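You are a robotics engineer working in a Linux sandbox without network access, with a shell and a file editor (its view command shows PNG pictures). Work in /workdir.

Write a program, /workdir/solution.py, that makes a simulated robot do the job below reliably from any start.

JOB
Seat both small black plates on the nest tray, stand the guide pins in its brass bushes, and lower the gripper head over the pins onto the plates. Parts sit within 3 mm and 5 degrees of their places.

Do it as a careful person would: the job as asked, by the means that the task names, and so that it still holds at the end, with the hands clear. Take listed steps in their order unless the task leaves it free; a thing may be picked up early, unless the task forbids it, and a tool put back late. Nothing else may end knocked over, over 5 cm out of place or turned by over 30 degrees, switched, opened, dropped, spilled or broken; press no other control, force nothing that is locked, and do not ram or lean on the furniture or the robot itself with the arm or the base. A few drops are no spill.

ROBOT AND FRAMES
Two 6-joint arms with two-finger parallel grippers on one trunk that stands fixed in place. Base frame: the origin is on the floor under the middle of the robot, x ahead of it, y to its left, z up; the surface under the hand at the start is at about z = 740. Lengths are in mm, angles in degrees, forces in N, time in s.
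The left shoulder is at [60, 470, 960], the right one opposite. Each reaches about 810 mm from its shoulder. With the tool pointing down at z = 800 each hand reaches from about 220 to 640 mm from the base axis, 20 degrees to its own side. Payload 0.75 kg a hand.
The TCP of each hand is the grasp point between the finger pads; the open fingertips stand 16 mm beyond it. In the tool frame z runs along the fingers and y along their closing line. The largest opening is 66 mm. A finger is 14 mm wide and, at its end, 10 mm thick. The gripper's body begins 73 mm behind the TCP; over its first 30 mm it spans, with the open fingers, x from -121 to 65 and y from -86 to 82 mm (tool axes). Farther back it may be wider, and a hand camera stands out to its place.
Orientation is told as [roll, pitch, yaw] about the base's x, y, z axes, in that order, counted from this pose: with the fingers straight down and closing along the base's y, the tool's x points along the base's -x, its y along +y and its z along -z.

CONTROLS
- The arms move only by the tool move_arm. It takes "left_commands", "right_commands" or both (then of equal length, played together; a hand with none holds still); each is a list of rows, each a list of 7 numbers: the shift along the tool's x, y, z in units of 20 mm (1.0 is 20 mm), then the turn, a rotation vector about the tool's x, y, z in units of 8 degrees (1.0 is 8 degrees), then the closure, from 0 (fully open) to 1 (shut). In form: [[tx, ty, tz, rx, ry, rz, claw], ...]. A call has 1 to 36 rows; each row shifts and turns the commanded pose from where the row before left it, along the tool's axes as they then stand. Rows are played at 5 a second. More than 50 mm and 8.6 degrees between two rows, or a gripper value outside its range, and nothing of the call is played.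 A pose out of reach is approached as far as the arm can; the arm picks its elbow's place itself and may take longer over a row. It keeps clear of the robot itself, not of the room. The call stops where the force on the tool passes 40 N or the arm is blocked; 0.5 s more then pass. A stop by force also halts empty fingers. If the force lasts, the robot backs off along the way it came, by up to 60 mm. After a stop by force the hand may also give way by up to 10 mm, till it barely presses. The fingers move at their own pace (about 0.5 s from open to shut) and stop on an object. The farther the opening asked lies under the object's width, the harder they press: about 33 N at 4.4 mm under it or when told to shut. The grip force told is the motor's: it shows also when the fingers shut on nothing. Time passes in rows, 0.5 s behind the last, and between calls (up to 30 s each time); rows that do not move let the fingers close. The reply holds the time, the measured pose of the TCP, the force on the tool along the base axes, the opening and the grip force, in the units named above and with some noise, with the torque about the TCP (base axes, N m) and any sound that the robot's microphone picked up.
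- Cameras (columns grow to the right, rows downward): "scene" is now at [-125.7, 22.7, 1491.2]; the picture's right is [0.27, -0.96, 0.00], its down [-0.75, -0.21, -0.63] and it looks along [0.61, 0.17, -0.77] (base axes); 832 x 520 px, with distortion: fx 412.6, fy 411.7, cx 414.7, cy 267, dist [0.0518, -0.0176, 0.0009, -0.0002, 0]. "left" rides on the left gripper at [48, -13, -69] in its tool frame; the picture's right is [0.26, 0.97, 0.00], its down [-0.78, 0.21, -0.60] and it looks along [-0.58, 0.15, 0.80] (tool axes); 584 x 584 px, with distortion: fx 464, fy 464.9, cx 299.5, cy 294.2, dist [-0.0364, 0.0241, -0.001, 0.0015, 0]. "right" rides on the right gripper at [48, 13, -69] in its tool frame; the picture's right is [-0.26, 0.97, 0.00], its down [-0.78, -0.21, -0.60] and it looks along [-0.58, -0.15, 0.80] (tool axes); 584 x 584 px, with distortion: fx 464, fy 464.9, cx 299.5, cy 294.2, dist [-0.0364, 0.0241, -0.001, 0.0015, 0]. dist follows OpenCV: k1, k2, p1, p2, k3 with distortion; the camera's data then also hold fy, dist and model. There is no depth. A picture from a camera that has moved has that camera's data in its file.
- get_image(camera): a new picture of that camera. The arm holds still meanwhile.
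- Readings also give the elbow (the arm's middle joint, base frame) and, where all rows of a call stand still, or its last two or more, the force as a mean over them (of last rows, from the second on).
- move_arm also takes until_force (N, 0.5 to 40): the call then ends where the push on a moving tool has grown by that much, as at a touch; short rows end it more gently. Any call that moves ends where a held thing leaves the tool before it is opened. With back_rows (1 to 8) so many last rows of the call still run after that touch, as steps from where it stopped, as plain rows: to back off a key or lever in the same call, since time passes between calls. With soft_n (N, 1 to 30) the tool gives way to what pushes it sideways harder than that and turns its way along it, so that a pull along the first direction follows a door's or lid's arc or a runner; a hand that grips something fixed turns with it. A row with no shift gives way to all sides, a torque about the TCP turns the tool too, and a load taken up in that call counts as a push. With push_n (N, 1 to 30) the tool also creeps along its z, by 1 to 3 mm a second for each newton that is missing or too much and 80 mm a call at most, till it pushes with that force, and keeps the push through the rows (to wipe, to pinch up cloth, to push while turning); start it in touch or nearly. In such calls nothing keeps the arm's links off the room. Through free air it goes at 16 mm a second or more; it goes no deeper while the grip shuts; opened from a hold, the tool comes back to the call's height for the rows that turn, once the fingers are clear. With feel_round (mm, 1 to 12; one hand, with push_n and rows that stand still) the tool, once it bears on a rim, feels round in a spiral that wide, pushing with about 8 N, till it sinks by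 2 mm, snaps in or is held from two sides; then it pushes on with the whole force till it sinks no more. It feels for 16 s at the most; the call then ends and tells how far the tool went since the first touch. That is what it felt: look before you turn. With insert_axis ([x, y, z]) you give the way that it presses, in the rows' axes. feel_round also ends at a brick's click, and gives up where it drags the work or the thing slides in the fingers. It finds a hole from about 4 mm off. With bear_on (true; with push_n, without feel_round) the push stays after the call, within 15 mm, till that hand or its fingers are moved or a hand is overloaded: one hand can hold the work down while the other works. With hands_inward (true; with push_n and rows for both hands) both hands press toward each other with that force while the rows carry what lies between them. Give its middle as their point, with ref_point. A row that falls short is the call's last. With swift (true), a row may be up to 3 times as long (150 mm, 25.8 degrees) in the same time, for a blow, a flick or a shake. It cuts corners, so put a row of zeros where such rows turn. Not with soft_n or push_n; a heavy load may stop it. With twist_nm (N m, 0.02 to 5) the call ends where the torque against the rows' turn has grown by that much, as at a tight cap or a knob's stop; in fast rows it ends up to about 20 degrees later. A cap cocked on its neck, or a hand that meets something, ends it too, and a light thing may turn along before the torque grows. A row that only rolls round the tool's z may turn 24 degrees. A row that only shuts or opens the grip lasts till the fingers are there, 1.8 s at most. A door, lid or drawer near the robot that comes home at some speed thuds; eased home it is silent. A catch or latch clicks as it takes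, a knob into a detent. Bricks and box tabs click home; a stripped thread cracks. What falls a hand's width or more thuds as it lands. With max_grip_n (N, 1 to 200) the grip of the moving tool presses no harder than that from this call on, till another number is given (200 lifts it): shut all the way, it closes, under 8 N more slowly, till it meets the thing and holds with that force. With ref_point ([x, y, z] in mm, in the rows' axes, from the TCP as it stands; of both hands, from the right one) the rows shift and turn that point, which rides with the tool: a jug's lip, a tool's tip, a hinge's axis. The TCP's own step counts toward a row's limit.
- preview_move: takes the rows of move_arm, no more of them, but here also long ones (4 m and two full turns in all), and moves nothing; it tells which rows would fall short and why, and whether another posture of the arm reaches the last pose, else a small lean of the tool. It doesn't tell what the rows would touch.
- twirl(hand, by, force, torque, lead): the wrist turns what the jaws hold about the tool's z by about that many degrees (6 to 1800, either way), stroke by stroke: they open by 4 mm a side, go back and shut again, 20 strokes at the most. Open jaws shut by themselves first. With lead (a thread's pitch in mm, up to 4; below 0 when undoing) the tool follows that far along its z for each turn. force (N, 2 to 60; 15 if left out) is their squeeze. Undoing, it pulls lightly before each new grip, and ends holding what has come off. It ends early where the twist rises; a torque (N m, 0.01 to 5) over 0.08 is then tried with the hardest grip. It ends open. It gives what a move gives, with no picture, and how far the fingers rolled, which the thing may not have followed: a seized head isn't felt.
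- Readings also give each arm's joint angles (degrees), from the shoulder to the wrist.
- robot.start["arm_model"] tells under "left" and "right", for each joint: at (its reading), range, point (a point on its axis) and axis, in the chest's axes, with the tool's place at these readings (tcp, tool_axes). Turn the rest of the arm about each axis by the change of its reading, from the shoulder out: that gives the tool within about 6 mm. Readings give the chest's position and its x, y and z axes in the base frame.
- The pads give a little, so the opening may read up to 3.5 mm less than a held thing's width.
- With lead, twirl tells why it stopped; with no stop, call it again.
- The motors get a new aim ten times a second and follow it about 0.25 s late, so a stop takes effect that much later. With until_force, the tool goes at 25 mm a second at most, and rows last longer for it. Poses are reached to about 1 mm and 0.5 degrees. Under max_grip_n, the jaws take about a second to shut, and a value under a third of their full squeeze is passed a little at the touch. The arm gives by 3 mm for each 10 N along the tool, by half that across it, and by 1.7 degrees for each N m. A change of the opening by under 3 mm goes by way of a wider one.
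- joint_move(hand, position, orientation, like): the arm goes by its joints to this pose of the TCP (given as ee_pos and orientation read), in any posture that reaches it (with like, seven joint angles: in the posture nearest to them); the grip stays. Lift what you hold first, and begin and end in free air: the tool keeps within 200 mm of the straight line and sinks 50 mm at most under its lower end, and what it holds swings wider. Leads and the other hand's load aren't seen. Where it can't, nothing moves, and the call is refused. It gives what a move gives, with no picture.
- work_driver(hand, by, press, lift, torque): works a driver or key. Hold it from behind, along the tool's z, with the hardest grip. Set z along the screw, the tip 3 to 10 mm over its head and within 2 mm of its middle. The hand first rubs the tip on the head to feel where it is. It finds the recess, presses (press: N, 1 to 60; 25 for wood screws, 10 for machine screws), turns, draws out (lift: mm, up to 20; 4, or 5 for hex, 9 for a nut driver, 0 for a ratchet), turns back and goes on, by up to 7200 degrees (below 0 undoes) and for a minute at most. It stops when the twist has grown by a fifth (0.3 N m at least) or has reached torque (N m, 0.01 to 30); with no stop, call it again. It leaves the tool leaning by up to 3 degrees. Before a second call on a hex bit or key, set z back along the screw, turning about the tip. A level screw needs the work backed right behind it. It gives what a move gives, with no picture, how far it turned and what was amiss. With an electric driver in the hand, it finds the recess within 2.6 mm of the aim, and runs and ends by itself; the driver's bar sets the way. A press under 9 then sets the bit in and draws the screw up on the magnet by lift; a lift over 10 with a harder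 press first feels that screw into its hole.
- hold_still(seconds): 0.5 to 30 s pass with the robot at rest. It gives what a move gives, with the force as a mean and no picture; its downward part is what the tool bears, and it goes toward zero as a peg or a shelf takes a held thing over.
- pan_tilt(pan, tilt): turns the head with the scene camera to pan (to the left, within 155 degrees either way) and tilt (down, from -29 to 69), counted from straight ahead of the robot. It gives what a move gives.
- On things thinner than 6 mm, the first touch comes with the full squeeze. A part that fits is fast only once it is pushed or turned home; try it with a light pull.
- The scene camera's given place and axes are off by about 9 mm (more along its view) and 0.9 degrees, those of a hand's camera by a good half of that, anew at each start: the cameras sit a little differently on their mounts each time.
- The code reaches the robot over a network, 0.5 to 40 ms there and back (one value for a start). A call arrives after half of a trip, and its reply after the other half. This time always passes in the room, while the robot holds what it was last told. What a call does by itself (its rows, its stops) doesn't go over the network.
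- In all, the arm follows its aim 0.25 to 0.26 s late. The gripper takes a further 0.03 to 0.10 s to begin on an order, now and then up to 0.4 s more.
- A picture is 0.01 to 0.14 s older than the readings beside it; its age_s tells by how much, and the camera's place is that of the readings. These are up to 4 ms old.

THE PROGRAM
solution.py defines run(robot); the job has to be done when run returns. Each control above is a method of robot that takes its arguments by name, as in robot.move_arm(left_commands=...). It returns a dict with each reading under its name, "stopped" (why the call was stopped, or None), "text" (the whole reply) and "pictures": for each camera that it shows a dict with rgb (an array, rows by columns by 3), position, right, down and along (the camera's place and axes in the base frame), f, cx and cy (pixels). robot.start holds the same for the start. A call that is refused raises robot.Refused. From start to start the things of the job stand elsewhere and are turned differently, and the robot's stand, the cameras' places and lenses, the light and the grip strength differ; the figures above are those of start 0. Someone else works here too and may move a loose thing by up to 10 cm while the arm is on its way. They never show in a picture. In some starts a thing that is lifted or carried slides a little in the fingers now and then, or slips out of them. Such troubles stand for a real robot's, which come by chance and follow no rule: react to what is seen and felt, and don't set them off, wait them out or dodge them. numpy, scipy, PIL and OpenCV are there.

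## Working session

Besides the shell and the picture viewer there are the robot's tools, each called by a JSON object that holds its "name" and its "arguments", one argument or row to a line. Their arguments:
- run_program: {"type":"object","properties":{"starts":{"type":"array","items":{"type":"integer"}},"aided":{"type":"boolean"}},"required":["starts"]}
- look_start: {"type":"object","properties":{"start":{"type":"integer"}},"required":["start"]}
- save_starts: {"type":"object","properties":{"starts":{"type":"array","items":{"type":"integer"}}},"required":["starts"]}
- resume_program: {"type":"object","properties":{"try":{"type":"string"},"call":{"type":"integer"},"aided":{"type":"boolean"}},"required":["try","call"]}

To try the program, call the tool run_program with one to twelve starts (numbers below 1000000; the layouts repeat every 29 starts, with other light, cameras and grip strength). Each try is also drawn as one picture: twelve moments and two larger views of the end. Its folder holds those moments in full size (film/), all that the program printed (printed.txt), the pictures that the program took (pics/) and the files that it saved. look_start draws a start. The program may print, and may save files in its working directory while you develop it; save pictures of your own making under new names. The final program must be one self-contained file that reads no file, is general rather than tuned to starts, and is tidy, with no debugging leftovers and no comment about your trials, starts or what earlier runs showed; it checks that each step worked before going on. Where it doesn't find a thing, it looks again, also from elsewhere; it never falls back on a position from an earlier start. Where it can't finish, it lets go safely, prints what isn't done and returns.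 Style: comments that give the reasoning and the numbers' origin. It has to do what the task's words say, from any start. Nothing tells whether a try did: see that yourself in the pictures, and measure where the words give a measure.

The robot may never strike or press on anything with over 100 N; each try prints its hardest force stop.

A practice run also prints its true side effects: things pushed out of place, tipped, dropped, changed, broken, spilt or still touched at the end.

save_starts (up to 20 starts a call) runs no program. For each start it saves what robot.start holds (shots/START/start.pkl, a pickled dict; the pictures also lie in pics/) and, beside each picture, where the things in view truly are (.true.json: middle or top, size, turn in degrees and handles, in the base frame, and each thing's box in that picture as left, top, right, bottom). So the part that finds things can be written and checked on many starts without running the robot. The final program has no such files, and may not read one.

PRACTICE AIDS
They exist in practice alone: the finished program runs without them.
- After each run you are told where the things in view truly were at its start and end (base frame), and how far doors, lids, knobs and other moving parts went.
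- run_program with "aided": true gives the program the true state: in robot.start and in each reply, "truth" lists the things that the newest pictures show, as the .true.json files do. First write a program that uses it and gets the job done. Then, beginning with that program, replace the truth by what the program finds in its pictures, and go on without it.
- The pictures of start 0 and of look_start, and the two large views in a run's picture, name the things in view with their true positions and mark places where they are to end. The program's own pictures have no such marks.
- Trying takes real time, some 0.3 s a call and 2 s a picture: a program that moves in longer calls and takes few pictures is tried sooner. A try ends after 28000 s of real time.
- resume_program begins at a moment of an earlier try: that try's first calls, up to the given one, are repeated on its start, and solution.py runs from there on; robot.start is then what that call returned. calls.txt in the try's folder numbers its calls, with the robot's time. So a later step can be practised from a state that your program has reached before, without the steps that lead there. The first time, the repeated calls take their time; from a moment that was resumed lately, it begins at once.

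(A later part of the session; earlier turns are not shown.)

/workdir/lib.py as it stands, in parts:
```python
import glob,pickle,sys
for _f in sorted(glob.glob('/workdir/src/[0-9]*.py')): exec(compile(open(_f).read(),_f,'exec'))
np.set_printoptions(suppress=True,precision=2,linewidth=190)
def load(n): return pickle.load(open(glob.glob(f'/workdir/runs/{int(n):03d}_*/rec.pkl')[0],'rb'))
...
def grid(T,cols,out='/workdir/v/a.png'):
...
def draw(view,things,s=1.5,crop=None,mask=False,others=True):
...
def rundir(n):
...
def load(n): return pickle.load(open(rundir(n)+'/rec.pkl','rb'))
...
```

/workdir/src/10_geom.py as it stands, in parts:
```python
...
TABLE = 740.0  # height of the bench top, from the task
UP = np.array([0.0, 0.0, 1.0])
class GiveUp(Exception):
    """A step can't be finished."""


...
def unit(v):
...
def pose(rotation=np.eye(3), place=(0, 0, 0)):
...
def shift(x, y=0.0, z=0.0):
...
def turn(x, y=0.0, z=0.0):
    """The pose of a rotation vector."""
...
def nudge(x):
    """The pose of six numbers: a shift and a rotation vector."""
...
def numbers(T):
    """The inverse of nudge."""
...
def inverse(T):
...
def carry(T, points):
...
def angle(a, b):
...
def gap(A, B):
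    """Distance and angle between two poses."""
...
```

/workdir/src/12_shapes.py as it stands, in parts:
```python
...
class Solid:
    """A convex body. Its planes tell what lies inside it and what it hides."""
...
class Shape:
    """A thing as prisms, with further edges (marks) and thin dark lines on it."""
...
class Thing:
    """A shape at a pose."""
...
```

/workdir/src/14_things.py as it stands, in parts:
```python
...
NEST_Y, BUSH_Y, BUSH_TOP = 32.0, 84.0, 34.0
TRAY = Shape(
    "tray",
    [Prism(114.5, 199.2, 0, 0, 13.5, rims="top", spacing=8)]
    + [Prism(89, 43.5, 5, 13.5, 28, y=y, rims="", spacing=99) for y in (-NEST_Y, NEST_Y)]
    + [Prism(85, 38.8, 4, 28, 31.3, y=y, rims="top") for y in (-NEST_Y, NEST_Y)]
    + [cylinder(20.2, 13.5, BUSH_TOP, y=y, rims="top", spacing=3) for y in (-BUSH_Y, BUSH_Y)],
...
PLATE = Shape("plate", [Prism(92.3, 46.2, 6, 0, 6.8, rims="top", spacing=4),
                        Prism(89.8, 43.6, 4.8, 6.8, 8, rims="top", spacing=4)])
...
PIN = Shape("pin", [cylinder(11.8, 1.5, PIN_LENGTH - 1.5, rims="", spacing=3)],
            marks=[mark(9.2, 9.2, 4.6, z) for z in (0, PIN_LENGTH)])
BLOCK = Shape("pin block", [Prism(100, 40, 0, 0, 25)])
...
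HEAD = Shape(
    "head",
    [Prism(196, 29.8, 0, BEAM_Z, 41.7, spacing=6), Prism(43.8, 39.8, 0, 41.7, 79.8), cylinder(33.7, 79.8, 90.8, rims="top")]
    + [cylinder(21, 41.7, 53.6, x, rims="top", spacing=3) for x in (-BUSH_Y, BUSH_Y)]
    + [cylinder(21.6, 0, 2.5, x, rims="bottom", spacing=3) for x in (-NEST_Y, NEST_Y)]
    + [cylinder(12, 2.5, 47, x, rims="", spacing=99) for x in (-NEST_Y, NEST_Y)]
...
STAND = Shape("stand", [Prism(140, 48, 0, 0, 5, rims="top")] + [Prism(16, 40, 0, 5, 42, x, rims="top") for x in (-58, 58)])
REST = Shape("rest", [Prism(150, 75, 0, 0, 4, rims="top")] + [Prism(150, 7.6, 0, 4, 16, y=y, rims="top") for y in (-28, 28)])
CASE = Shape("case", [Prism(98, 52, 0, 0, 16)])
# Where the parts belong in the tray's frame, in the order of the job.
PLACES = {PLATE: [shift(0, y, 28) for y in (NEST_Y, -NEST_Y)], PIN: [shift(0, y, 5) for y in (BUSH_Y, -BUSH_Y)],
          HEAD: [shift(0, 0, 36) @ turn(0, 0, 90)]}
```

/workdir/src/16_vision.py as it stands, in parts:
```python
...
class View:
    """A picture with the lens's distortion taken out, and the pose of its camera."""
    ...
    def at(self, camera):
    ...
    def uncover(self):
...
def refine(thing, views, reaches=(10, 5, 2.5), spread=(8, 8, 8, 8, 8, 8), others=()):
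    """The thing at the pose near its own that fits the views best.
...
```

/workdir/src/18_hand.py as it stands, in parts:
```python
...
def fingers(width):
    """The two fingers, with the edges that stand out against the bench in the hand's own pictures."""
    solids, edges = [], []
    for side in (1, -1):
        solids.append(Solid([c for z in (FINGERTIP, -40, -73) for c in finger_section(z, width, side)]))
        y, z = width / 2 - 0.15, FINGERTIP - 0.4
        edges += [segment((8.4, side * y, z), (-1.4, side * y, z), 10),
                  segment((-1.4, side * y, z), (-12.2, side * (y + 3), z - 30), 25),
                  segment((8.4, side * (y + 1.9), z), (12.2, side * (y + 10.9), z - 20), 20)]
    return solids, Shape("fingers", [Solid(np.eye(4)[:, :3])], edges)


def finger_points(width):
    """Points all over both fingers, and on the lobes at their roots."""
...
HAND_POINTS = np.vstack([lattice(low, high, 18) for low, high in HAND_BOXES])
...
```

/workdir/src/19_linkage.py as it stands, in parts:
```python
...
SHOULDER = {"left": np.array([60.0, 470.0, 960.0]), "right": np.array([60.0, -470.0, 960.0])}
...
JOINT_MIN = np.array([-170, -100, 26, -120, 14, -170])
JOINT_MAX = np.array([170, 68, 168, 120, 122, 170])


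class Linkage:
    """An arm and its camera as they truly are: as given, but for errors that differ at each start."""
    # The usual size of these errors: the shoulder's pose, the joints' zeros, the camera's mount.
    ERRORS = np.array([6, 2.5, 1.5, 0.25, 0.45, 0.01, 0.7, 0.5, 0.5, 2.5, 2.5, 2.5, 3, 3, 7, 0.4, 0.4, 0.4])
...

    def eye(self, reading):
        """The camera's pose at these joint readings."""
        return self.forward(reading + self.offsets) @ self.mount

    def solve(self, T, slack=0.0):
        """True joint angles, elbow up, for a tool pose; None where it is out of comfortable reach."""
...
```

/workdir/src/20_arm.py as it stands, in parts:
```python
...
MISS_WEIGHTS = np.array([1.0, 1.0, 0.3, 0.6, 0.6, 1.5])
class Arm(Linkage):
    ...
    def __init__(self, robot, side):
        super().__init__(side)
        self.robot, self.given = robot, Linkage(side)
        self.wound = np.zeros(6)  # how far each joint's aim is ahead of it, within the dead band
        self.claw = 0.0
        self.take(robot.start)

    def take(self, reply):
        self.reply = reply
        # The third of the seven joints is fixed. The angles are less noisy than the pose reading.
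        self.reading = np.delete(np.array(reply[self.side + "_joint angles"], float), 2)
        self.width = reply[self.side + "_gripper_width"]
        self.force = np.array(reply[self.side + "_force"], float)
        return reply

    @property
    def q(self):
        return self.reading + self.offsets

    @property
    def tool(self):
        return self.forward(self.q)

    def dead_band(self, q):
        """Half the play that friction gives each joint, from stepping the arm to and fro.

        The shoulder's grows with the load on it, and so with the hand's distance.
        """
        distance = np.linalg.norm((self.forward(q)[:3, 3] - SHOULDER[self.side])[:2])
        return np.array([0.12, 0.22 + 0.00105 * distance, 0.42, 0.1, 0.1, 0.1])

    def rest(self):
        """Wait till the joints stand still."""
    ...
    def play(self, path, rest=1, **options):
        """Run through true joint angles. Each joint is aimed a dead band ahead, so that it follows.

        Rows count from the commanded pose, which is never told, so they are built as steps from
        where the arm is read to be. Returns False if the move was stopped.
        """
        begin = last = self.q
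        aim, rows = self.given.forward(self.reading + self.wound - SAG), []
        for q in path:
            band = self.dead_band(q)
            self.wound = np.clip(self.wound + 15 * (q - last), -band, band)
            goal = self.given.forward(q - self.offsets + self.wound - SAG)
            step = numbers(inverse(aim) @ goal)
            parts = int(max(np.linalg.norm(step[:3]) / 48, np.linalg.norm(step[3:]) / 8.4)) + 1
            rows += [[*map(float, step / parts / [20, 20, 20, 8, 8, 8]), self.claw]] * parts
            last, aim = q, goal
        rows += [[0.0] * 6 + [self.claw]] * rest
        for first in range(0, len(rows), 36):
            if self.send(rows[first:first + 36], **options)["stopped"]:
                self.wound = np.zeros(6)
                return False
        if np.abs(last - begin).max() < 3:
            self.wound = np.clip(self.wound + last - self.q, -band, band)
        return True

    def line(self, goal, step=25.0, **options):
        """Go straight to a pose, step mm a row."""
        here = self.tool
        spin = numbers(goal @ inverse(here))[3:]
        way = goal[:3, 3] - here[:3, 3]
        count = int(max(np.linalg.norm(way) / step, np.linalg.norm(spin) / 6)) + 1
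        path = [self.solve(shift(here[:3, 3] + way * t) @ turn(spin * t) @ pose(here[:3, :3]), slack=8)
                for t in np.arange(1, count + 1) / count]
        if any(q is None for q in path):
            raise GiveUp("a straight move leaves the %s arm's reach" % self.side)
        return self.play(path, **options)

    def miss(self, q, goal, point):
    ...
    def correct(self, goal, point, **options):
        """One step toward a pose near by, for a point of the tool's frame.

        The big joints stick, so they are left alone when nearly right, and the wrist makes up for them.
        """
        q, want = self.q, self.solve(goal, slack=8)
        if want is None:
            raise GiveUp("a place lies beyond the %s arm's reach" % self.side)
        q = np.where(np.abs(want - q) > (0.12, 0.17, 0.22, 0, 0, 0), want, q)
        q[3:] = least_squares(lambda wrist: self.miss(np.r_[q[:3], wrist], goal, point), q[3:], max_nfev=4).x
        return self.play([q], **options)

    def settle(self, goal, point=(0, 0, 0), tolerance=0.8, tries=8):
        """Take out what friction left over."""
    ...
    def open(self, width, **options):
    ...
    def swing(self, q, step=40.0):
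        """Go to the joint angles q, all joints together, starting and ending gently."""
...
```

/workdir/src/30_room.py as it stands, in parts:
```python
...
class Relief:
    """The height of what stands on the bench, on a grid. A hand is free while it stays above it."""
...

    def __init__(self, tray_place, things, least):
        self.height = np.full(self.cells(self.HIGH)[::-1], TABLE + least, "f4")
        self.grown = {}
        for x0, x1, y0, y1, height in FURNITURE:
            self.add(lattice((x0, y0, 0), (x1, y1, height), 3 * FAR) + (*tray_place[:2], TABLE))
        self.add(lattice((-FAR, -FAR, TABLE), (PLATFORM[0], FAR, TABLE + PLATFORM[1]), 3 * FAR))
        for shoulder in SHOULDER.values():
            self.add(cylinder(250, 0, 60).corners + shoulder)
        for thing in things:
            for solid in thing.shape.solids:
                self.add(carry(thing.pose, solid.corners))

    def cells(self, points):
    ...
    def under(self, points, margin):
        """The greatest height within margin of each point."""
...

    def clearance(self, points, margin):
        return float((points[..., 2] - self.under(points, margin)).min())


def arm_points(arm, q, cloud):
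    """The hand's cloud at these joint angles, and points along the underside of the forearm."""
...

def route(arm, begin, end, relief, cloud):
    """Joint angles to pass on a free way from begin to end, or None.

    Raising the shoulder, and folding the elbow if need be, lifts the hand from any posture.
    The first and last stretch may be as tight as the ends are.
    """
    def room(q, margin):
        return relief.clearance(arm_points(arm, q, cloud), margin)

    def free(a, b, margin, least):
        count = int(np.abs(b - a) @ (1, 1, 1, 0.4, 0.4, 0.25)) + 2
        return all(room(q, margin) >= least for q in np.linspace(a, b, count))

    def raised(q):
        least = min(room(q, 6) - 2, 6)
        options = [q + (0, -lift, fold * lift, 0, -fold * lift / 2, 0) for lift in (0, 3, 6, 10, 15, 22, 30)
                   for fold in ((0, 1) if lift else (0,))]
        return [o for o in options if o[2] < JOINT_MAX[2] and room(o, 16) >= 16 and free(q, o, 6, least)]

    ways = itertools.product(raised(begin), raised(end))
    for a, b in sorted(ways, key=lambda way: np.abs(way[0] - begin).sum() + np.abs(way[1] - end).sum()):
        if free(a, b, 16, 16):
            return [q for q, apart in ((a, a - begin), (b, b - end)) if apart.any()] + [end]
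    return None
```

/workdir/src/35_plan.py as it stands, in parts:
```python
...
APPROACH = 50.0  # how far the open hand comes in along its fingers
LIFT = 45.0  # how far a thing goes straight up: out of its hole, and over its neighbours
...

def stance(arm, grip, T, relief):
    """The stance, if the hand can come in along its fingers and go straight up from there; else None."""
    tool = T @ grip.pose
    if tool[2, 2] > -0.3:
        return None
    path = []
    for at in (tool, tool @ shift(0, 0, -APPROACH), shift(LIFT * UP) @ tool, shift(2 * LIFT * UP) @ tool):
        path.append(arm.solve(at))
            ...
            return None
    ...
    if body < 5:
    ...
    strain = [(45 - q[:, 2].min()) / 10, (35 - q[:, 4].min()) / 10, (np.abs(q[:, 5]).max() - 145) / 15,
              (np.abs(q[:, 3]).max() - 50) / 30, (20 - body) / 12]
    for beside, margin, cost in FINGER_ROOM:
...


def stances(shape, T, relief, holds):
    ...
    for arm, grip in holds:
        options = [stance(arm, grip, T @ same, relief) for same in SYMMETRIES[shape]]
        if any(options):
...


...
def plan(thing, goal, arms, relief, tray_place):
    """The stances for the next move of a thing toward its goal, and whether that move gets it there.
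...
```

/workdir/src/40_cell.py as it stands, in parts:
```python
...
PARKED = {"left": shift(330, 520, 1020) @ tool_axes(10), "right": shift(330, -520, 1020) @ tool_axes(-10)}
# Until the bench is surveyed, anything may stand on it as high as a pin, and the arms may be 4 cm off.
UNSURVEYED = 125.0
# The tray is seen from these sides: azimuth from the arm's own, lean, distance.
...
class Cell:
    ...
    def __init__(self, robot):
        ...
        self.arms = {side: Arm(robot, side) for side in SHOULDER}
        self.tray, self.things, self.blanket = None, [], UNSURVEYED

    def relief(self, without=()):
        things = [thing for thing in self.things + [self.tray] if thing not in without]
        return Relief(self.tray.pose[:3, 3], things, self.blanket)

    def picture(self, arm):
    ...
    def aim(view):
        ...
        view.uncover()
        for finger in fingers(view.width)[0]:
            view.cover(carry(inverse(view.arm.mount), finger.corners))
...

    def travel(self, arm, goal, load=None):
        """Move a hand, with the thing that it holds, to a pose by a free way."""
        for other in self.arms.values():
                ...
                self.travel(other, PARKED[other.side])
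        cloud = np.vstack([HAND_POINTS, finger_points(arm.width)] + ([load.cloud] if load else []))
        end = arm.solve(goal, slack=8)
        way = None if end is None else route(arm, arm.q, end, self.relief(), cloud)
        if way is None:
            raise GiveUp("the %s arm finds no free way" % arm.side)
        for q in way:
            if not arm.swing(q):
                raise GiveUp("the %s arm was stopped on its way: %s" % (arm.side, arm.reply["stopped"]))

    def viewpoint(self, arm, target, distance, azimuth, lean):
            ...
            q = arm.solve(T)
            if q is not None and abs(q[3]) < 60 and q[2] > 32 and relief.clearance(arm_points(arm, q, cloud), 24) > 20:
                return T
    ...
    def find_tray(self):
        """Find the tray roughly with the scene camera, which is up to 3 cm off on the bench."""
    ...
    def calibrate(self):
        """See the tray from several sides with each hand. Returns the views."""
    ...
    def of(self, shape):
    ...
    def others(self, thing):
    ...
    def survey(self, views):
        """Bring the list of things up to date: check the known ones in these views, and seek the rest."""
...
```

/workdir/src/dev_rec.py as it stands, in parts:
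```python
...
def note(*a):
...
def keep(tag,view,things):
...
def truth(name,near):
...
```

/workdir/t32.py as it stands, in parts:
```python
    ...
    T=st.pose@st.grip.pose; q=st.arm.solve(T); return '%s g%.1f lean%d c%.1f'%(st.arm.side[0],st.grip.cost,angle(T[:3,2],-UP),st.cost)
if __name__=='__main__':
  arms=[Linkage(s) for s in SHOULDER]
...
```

```bash
cd /workdir
cat > ev.py <<'EOF'
# ev.py run cols scale idx...  : fitted things drawn into the kept views
from lib import *
SH={s.name:s for s in(TRAY,PLATE,PIN,BLOCK,HEAD,STAND,REST,CASE)}
def events(n):
    out=[]
    for tag,call,rgb,focal,centre,clear,camera,th in pickle.load(open(rundir(n)+'/ev.pkl','rb')):
        v=View.__new__(View); v.rgb,v.focal,v.centre,v.clear,v.camera=rgb,focal,centre,clear,camera; v.size=np.array(rgb.shape[1::-1]); v.smooth=cv2.GaussianBlur(rgb.astype('f4'),(0,0),.7)
        out.append((tag,call,v,[Thing(SH[a],b) for a,b in th]))
    return out
if __name__=='__main__':
    E=events(sys.argv[1])
    if len(sys.argv)<3: print([(i,e[0],e[1]) for i,e in enumerate(E)]); sys.exit()
    T=[]
    for a in sys.argv[4:]:
        bare=a.endswith('b'); a=a.rstrip('b')
        for tag,call,v,th in ([E[int(a)]] if a[0]!='c' else [e for e in E if e[1]==int(a[1:])][-1:]):
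            im=draw(v,[] if bare else th,float(sys.argv[3])); cv2.putText(im,'%s %d'%(tag,call),(3,14),0,.5,(0,255,255),1); T.append(im)
    grid(T,int(sys.argv[2]))
EOF
python ev.py 16 3 0.85 c92 c129 c145 c158 c189 c174 c210 c220 c140
```

```text
(no output)
```

View /workdir/v/a.png

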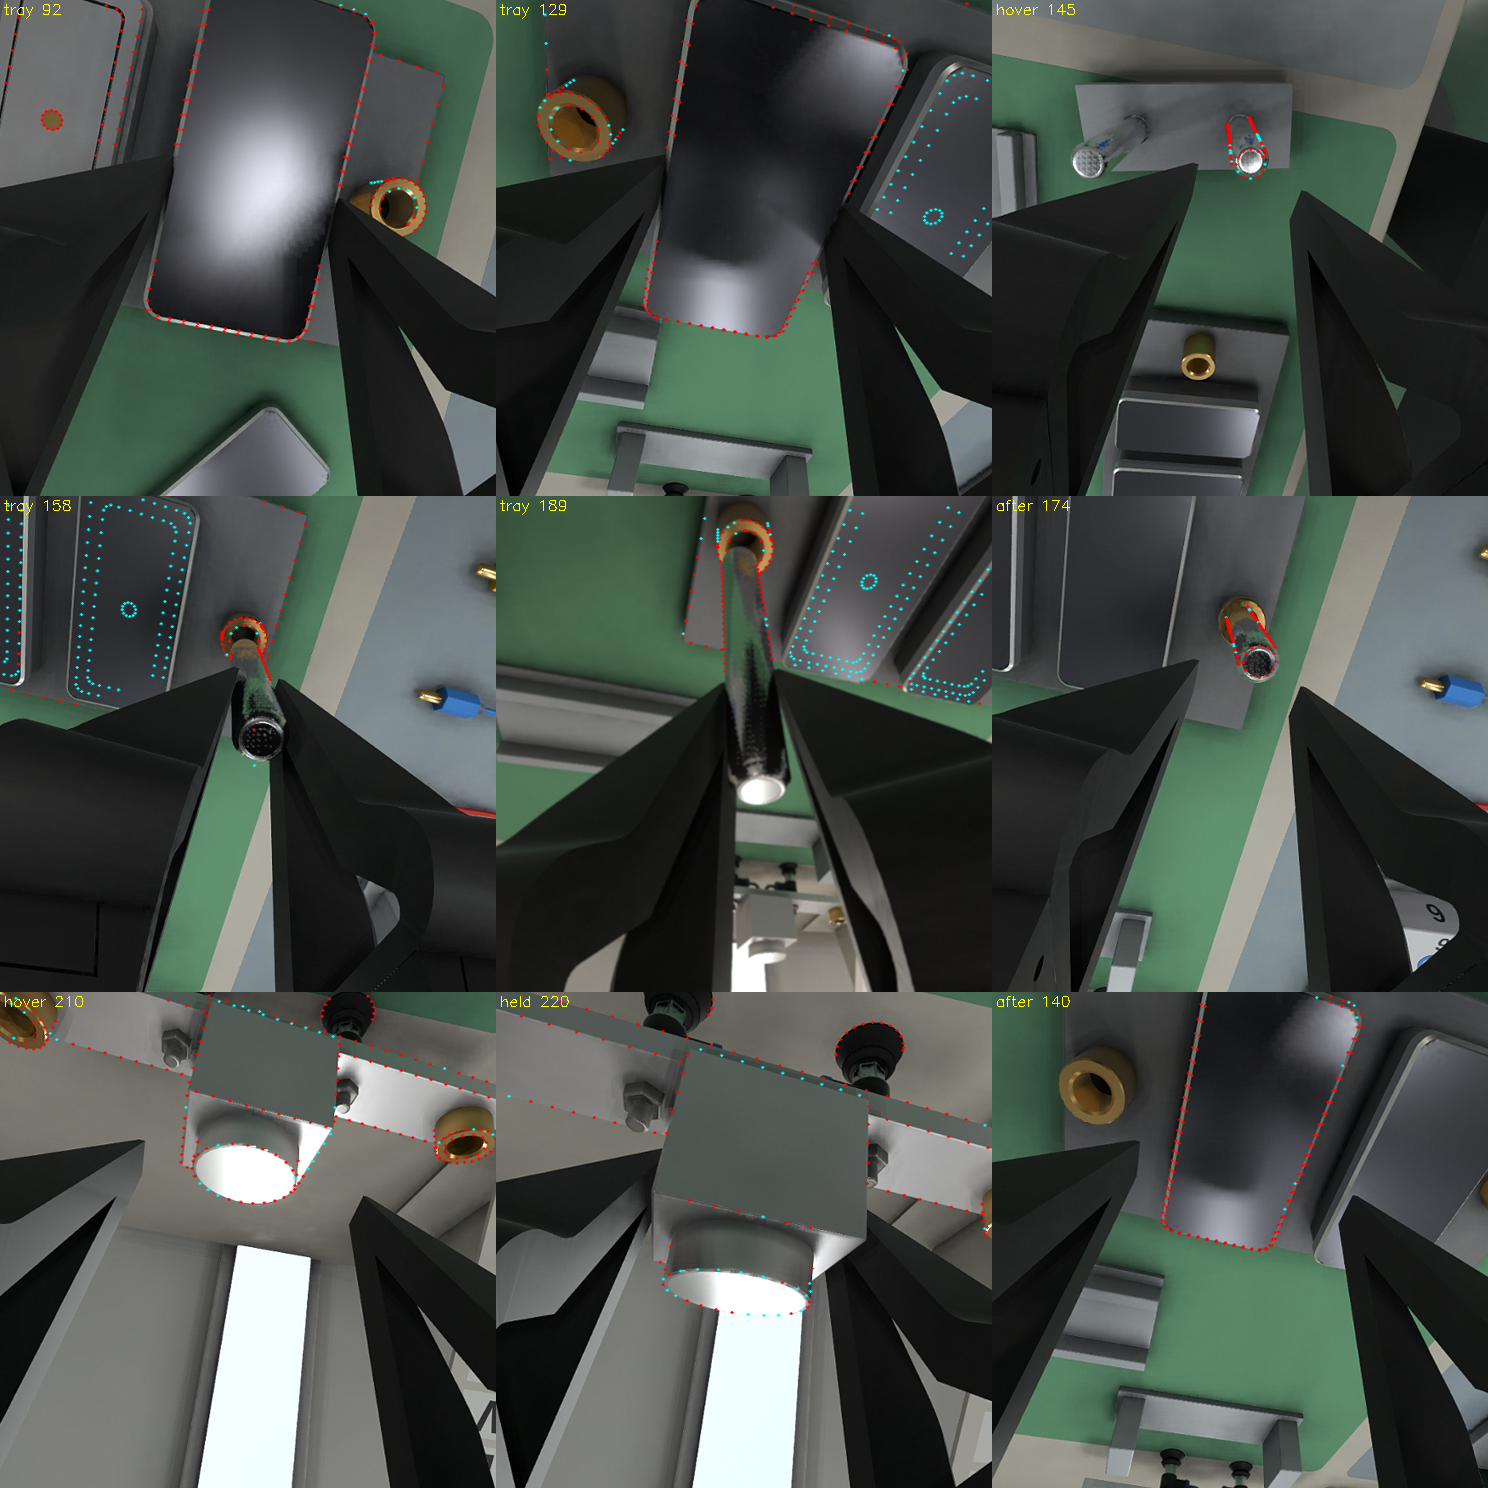

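```bash
cd /workdir; python - <<'EOF'
def sub(p,a,b,n=1):
    p='/workdir/src/'+p; s=open(p).read(); assert a in s,(p,a); open(p,'w').write(s.replace(a,b) if n==0 else s.replace(a,b,n))
sub('10_geom.py','''    """A step can't be finished."""
''','''    """The job can't be finished."""


class Mishap(Exception):
    """A step went wrong in a way that a fresh look and another try may mend."""
''')
sub('14_things.py','''PLACES = {PLATE: [shift(0, y, 28) for y in (NEST_Y, -NEST_Y)], PIN: [shift(0, y, 5) for y in (BUSH_Y, -BUSH_Y)],
          HEAD: [shift(0, 0, 36) @ turn(0, 0, 90)]}
''','''# A plate is hollow and drops over its nest's boss onto the ledge; a pin stands on the tray's base.
PLACES = {PLATE: [shift(0, y, 28) for y in (NEST_Y, -NEST_Y)], PIN: [shift(0, y, 13.5) for y in (BUSH_Y, -BUSH_Y)],
          HEAD: [shift(0, 0, 36) @ turn(0, 0, 90)]}
WEIGHTS = {PLATE: 0.05, PIN: 0.08, HEAD: 0.44}  # kg, from the force readings
''')
sub('19_linkage.py','''JOINT_MAX = np.array([170, 68, 168, 120, 122, 170])
''','''JOINT_MAX = np.array([170, 68, 168, 120, 122, 170])
# The mass (kg) that the upper arm, the forearm and the hand each carry at their end, for an arm of this build.
CARRIED = np.array([2.08, 1.21, 0.41])
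# The shoulder holds any load, but raises only so much moment (kg m): briskly the first, slowly the second.
EASY_MOMENT, MOST_MOMENT = 1.05, 1.2
''')
sub('19_linkage.py','''    def eye(self, reading):''','''    def moment(self, q, weight):
        """What the arm and a load in its hand weigh on the shoulder."""
        elbow, wrist, tool = self.links(q)
        links = np.diff([self.base[:3, 3], elbow, wrist, tool[:3, 3]], axis=0)[:, :2]
        return (CARRIED + weight) @ links @ unit(links[0] + links[1]) / 1000

    def eye(self, reading):''')
sub('20_arm.py','''        self.claw = 0.0
''','''        self.claw = 0.0
        self.load = None  # what the hand holds, with its pose in the tool frame
''')
sub('20_arm.py','''    def dead_band(self, q):''','''    @property
    def weight(self):
        return WEIGHTS[self.load.shape] if self.load else 0.0

    @property
    def cloud(self):
        """Points on the hand and its load."""
        return np.vstack([HAND_POINTS, finger_points(self.width)] + ([self.load.cloud] if self.load else []))

    def dead_band(self, q):''')
sub('20_arm.py','''            step = numbers(inverse(aim) @ goal)
            parts = int(max(np.linalg.norm(step[:3]) / 48, np.linalg.norm(step[3:]) / 8.4)) + 1
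            rows += [[*map(float, step / parts / [20, 20, 20, 8, 8, 8]), self.claw]] * parts
            last, aim = q, goal
''','''            step = numbers(inverse(aim) @ goal)
            rise = (last - q)[1] / 0.4 if self.moment(last, self.weight) > EASY_MOMENT else 0
            parts = int(max(np.linalg.norm(step[:3]) / 48, np.linalg.norm(step[3:]) / 8.4, rise)) + 1
            for i in range(parts):
                row = numbers(inverse(nudge(step * i / parts)) @ nudge(step * (i + 1) / parts))
                rows.append([*map(float, row / [20, 20, 20, 8, 8, 8]), self.claw])
            last, aim = q, goal
''')
sub('20_arm.py','''            raise GiveUp("a straight move leaves the %s arm's reach" % self.side)
        return self.play(path, **options)
''','''            raise Mishap("a straight move leaves the %s arm's reach" % self.side)
        return self.play(path, **options)

    def lift(self, height):
        """Go straight up to a height. Where the shoulder is overloaded the elbow does it, and the hand tilts a little."""
        for _ in range(3):
            here, path = self.tool, [self.q]
            across = unit(np.cross(UP, here[:3, 3] - SHOULDER[self.side]))
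            for z in np.linspace(here[2, 3], height, int(abs(height - here[2, 3]) / 8) + 2)[1:]:
                tilts = (self.solve(shift(*here[:2, 3], z) @ turn(across * tilt) @ pose(here[:3, :3]), slack=8)
                         for tilt in np.arange(0, 20, 0.25))
                path += itertools.islice((q for q in tilts if q is not None and self.manages(path[-1], q)), 1)
            if height - here[2, 3] < 5 or len(path) == 1 or not self.play(path[1:]):
                return

    def manages(self, begin, end):
        """Whether the shoulder is strong enough for this small step."""
        return end[1] > begin[1] - 0.02 or self.moment(end, self.weight) < MOST_MOMENT
''')
sub('20_arm.py','raise GiveUp("a place lies','raise Mishap("a place lies')
sub('30_room.py','''    def __init__(self, tray_place, things, least):
        self.height = np.full(self.cells(self.HIGH)[::-1], TABLE + least, "f4")''','''    def __init__(self, tray_place, things):
        self.height = np.full(self.cells(self.HIGH)[::-1], TABLE, "f4")''')
sub('30_room.py','''    def clearance(self, points, margin):
        return float((points[..., 2] - self.under(points, margin)).min())''','''    def clearance(self, points, margin, floor=0.0):
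        """How far the points stay above all that is within margin, and above a floor over the bench."""
        return float((points[..., 2] - np.maximum(self.under(points, margin), TABLE + floor)).min())''')
s=open('/workdir/src/30_room.py').read()
s=s[:s.index('def route(')]+'''def route(arm, begin, end, relief, floor):
    """Joint angles to pass on a free way from begin to end, or None.

    Raising the shoulder, and folding the elbow if need be, lifts the hand from any posture.
    The first and last stretch may be as tight as the ends are; the rest stays above floor.
    """
    cloud = arm.cloud

    def room(q, margin, floor=0.0):
        return relief.clearance(arm_points(arm, q, cloud), margin, floor)

    def free(a, b, margin, least, floor=0.0):
        path = np.linspace(a, b, int(np.abs(b - a) @ (1, 1, 1, 0.4, 0.4, 0.25)) + 2)
        return all(room(q, margin, floor) >= least for q in path) and all(map(arm.manages, path, path[1:]))

    def raised(q, outward):
        least = min(room(q, 6) - 2, 6)
        options = [q + (0, -lift, fold * lift, 0, -fold * lift / 2, 0) for lift in (0, 3, 6, 10, 15, 22, 30, 40)
                   for fold in ((0, 1) if lift else (0,))]
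        return [o for o in options if o[2] < JOINT_MAX[2] and room(o, 16, floor) >= 16
                and free(*(q, o)[::1 if outward else -1], 6, least)]

    def unburdened(q):
        """Ways to where the shoulder can rise: up by the elbow, then the hand tucked in by the wrist."""
        least = min(room(q, 6) - 2, 6)
        for up, tuck in sorted(itertools.product(range(0, 36, 5), range(0, 70, 10)), key=lambda way: 2 * way[0] + way[1]):
            high = q + (0, 0, -up, 0, up, 0)
            tucked = high + (0, 0, 0, 0, tuck, 0)
            if (high[2] > 16 and tucked[4] < JOINT_MAX[4] + 8 and arm.moment(tucked, arm.weight) < MOST_MOMENT - 0.02
                    and free(q, high, 6, least) and free(high, tucked, 6, least)):
                yield [high, tucked]

    landings = raised(end, False)
    for first in itertools.islice(unburdened(begin), 6):
        ways = itertools.product(raised(first[-1], True), landings)
        for a, b in sorted(ways, key=lambda way: np.abs(way[0] - first[-1]).sum() + np.abs(way[1] - end).sum()):
            if free(a, b, 16, 16, floor):
                way = [begin, *first, a, b, end]
                return [q for before, q in zip(way, way[1:]) if (q != before).any()]
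    return None
'''
open('/workdir/src/30_room.py','w').write(s)
sub('40_cell.py','''        self.tray, self.things, self.blanket = None, [], UNSURVEYED

    def relief(self, without=()):
        things = [thing for thing in self.things + [self.tray] if thing not in without]
        return Relief(self.tray.pose[:3, 3], things, self.blanket)
''','''        self.tray, self.things = None, []

    def relief(self, without=None):
        return Relief(self.tray.pose[:3, 3], self.others(without))
''')
sub('40_cell.py','''    def travel(self, arm, goal, load=None):
        """Move a hand, with the thing that it holds, to a pose by a free way."""''','''    def travel(self, arm, goal):
        """Move a hand to a pose by a free way. A load is carried low, so that it can't fall far."""''')
sub('40_cell.py','''        cloud = np.vstack([HAND_POINTS, finger_points(arm.width)] + ([load.cloud] if load else []))
        end = arm.solve(goal, slack=8)
        way = None if end is None else route(arm, arm.q, end, self.relief(), cloud)
        if way is None:
            raise GiveUp("the %s arm finds no free way" % arm.side)
        for q in way:
            if not arm.swing(q):
                raise GiveUp(''','''        end = arm.solve(goal, slack=8)
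        way = None if end is None else route(arm, arm.q, end, self.relief(), 0 if arm.load else HEADROOM)
        if way is None:
            raise Mishap("the %s arm finds no free way" % arm.side)
        for q in way:
            if not arm.swing(q):
                raise Mishap(''')
sub('40_cell.py','relief.clearance(arm_points(arm, q, cloud), 24) > 20','relief.clearance(arm_points(arm, q, cloud), 24, HEADROOM) > 25')
sub('40_cell.py','''# Until the bench is surveyed, anything may stand on it as high as a pin, and the arms may be 4 cm off.
UNSURVEYED = 125.0''','''# Things may have been moved unseen, so an empty hand travels above the tallest of them, a standing pin.
HEADROOM = 120.0''')
sub('18_hand.py','''    return solids, Shape("fingers", [Solid(np.eye(4)[:, :3])], edges)''','''    return Shape("fingers", solids, edges), Shape("fingers' edges", [Solid(np.eye(4)[:, :3])], edges)''')
sub('40_cell.py','for finger in fingers(view.width)[0]:','for finger in fingers(view.width)[0].solids:')
sub('35_plan.py','''def stance(arm, grip, T, relief):''','''def stance(arm, grip, shape, T, relief):''')
sub('35_plan.py','options = [stance(arm, grip, T @ same, relief)','options = [stance(arm, grip, shape, T @ same, relief)')
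sub('35_plan.py','''(np.abs(q[:, 3]).max() - 50) / 30, (20 - body) / 12]''','''(np.abs(q[:, 3]).max() - 50) / 30, (20 - body) / 12, (arm.moment(q[0], WEIGHTS[shape]) - 1.1) / 0.08]''')
EOF
cat > src/50_job.py <<'EOF'


# ---------------------------------------------------------------- picking up and putting down

# How far over its place a part is lined up: just clear of the boss, the bush or the pins' tops.
ENTRY = {PLATE: 7.0, PIN: 25.0, HEAD: 42.0}
# How far the fingertips reach past the top of a thing in its grip, and a little more.
OVERLAP = {PLATE: 14.0, PIN: 38.0, HEAD: 38.0}
FAIR_SCORE = {PLATE: 0.7, PIN: 0.45, HEAD: 0.6}


class Job(Cell):
    """Brings the parts to their places."""

    def pick(self, thing, stance):
        arm, shape = stance.arm, thing.shape
        arm.open(stance.opening)
        self.travel(arm, stance.pose @ stance.grip.pose @ shift(0, 0, -APPROACH))
        # Seen from here, the thing's pose also makes up for what is left of the arm's error in this posture.
        view = self.picture(arm)
        seen = refine(Thing(shape, stance.pose), [view], (16, 8, 4, 2), (3, 3, 1.5, 1.5, 1.5, 3), self.others(thing))
        keep('hover', view, [seen]); note('hover', shape.name, seen.score, seen.support, 'moved', seen.middle - thing.middle, truth(shape.name, seen.middle))  # DEV
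        if seen.score < FAIR_SCORE[shape]:
            raise Mishap("the %s is no longer where it was" % shape.name)
        tool = seen.pose @ stance.grip.pose
        near = tool @ shift(0, 0, -OVERLAP[shape])
        arm.line(near)
        arm.settle(near, tolerance=1.2, tries=4)
        arm.line(tool, step=8)
        arm.settle(tool, tolerance=1.0, tries=3)
        note('down', arm.miss(arm.q, tool, (0, 0, 0)) / MISS_WEIGHTS, arm.force)  # DEV
        if gap(arm.tool, tool)[0] > 4.5:
            raise Mishap("the fingers met something beside the %s" % shape.name)
        arm.open(0)
        note('shut', arm.width, arm.force)  # DEV
        if not -4 < arm.width - stance.grip.width < 2.5:
            arm.open(stance.opening)
            raise Mishap("the fingers missed the %s" % shape.name)
        self.things.remove(thing)
        arm.load, arm.holding = Thing(shape, inverse(arm.tool) @ seen.pose), arm.width
        arm.lift(arm.tool[2, 3] + LIFT)
        self.check_load(arm)

    def check_load(self, arm):
        """Measure how the load lies in the fingers, as it may have slid. Returns the view."""
        view = self.picture(arm)
        if arm.width < arm.holding - 4:
            raise Mishap("the %s slipped out of the fingers" % arm.load.shape.name)
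        own = view.at(arm.mount)
        own.uncover()
        hand = [Thing(fingers(arm.width)[0], np.eye(4))]
        seen = refine(arm.load, [own], (24, 12, 6, 3), (4, 0.8, 4, 1, 5, 1), hand)
        keep('held', own, [seen]); note('held', seen.score, seen.support, numbers(seen.pose @ inverse(arm.load.pose)), seen.doubt, carry(arm.tool, seen.middle), truth(seen.shape.name, carry(arm.tool, seen.middle)))  # DEV
        arm.load = seen
        return view

    def put(self, stance, entry):
        arm, shape = stance.arm, stance.arm.load.shape
        self.travel(arm, shift((entry + 12) * UP) @ stance.pose @ inverse(arm.load.pose))
        for attempt in range(5):
            view = self.check_load(arm)
            held = Thing(shape, arm.tool @ arm.load.pose)
            tray = refine(self.tray, [view], (12, 6, 3, 2), (1.5, 1.5, 1.5, 0.3, 0.3, 0.3), self.things + [held])
            keep('tray', view, [tray, held]); note('tray', tray.score, tray.support, numbers(inverse(self.tray.pose) @ tray.pose), tray.doubt)  # DEV
            goal = tray.pose @ inverse(self.tray.pose) @ stance.pose
            goal = dev_offset(shape, attempt) @ goal  # DEV
            tool, point = goal @ inverse(arm.load.pose), arm.load.pose[:3, 3]
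            arm.line(shift(entry * UP) @ tool)
            arm.settle(shift(entry * UP) @ tool, point)
            note('near', arm.miss(arm.q, tool, point) / MISS_WEIGHTS, arm.force)  # DEV
            left = entry
            for _ in range(3):
                arm.line(shift(-3 * UP) @ tool, step=4, until_force=10)
                before, left = left, (carry(arm.tool, point) - goal[:3, 3])[2]
                note('down', arm.miss(arm.q, tool, point) / MISS_WEIGHTS, arm.force)  # DEV
                if left < 1.2 or before - left < 1:
                    break
            if left < 1.8:
                break
            arm.lift(tool[2, 3] + entry + 12)
        arm.open(stance.opening)
        arm.load = None
        arm.line(arm.tool @ shift(0, 0, -APPROACH), step=10)
        view = self.picture(arm)
        seen = refine(Thing(shape, goal), [view], (16, 8, 4, 2), (2, 2, 3, 1.5, 1.5, 3), self.things)
        keep('after', view, [seen]); note('after', seen.score, seen.support, numbers(inverse(goal) @ seen.pose), truth(shape.name, seen.middle))  # DEV
        self.things.append(Thing(shape, stance.pose))
EOF
cat > exp_first.py <<'EOF'

def dev_offset(shape,attempt): return np.eye(4)
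def run(robot):
    cell=Job(robot)
    for s,a in cell.arms.items(): a.swing(a.solve(PARKED[s]))
    cell.find_tray(); views=cell.calibrate(); cell.survey(views)
    note('tray',numbers(cell.tray.pose))
    for shape,places in PLACES.items():
        for thing,place in zip(cell.of(shape),places):
            cost,a,b,done=plan(thing,cell.tray.pose@place,cell.arms.values(),cell.relief(thing),cell.tray.pose[:3,3])
            note('PLAN',shape.name,a.arm.side,cost,done,'lean',angle((a.pose@a.grip.pose)[:3,2],-UP),a.opening,b.opening)
            cell.pick(thing,a); cell.put(b,ENTRY[shape])
    for s,a in cell.arms.items(): cell.travel(a,PARKED[s])
EOF
./build.sh exp_first.py; python -c "import solution"
```

```text
(no output)
```

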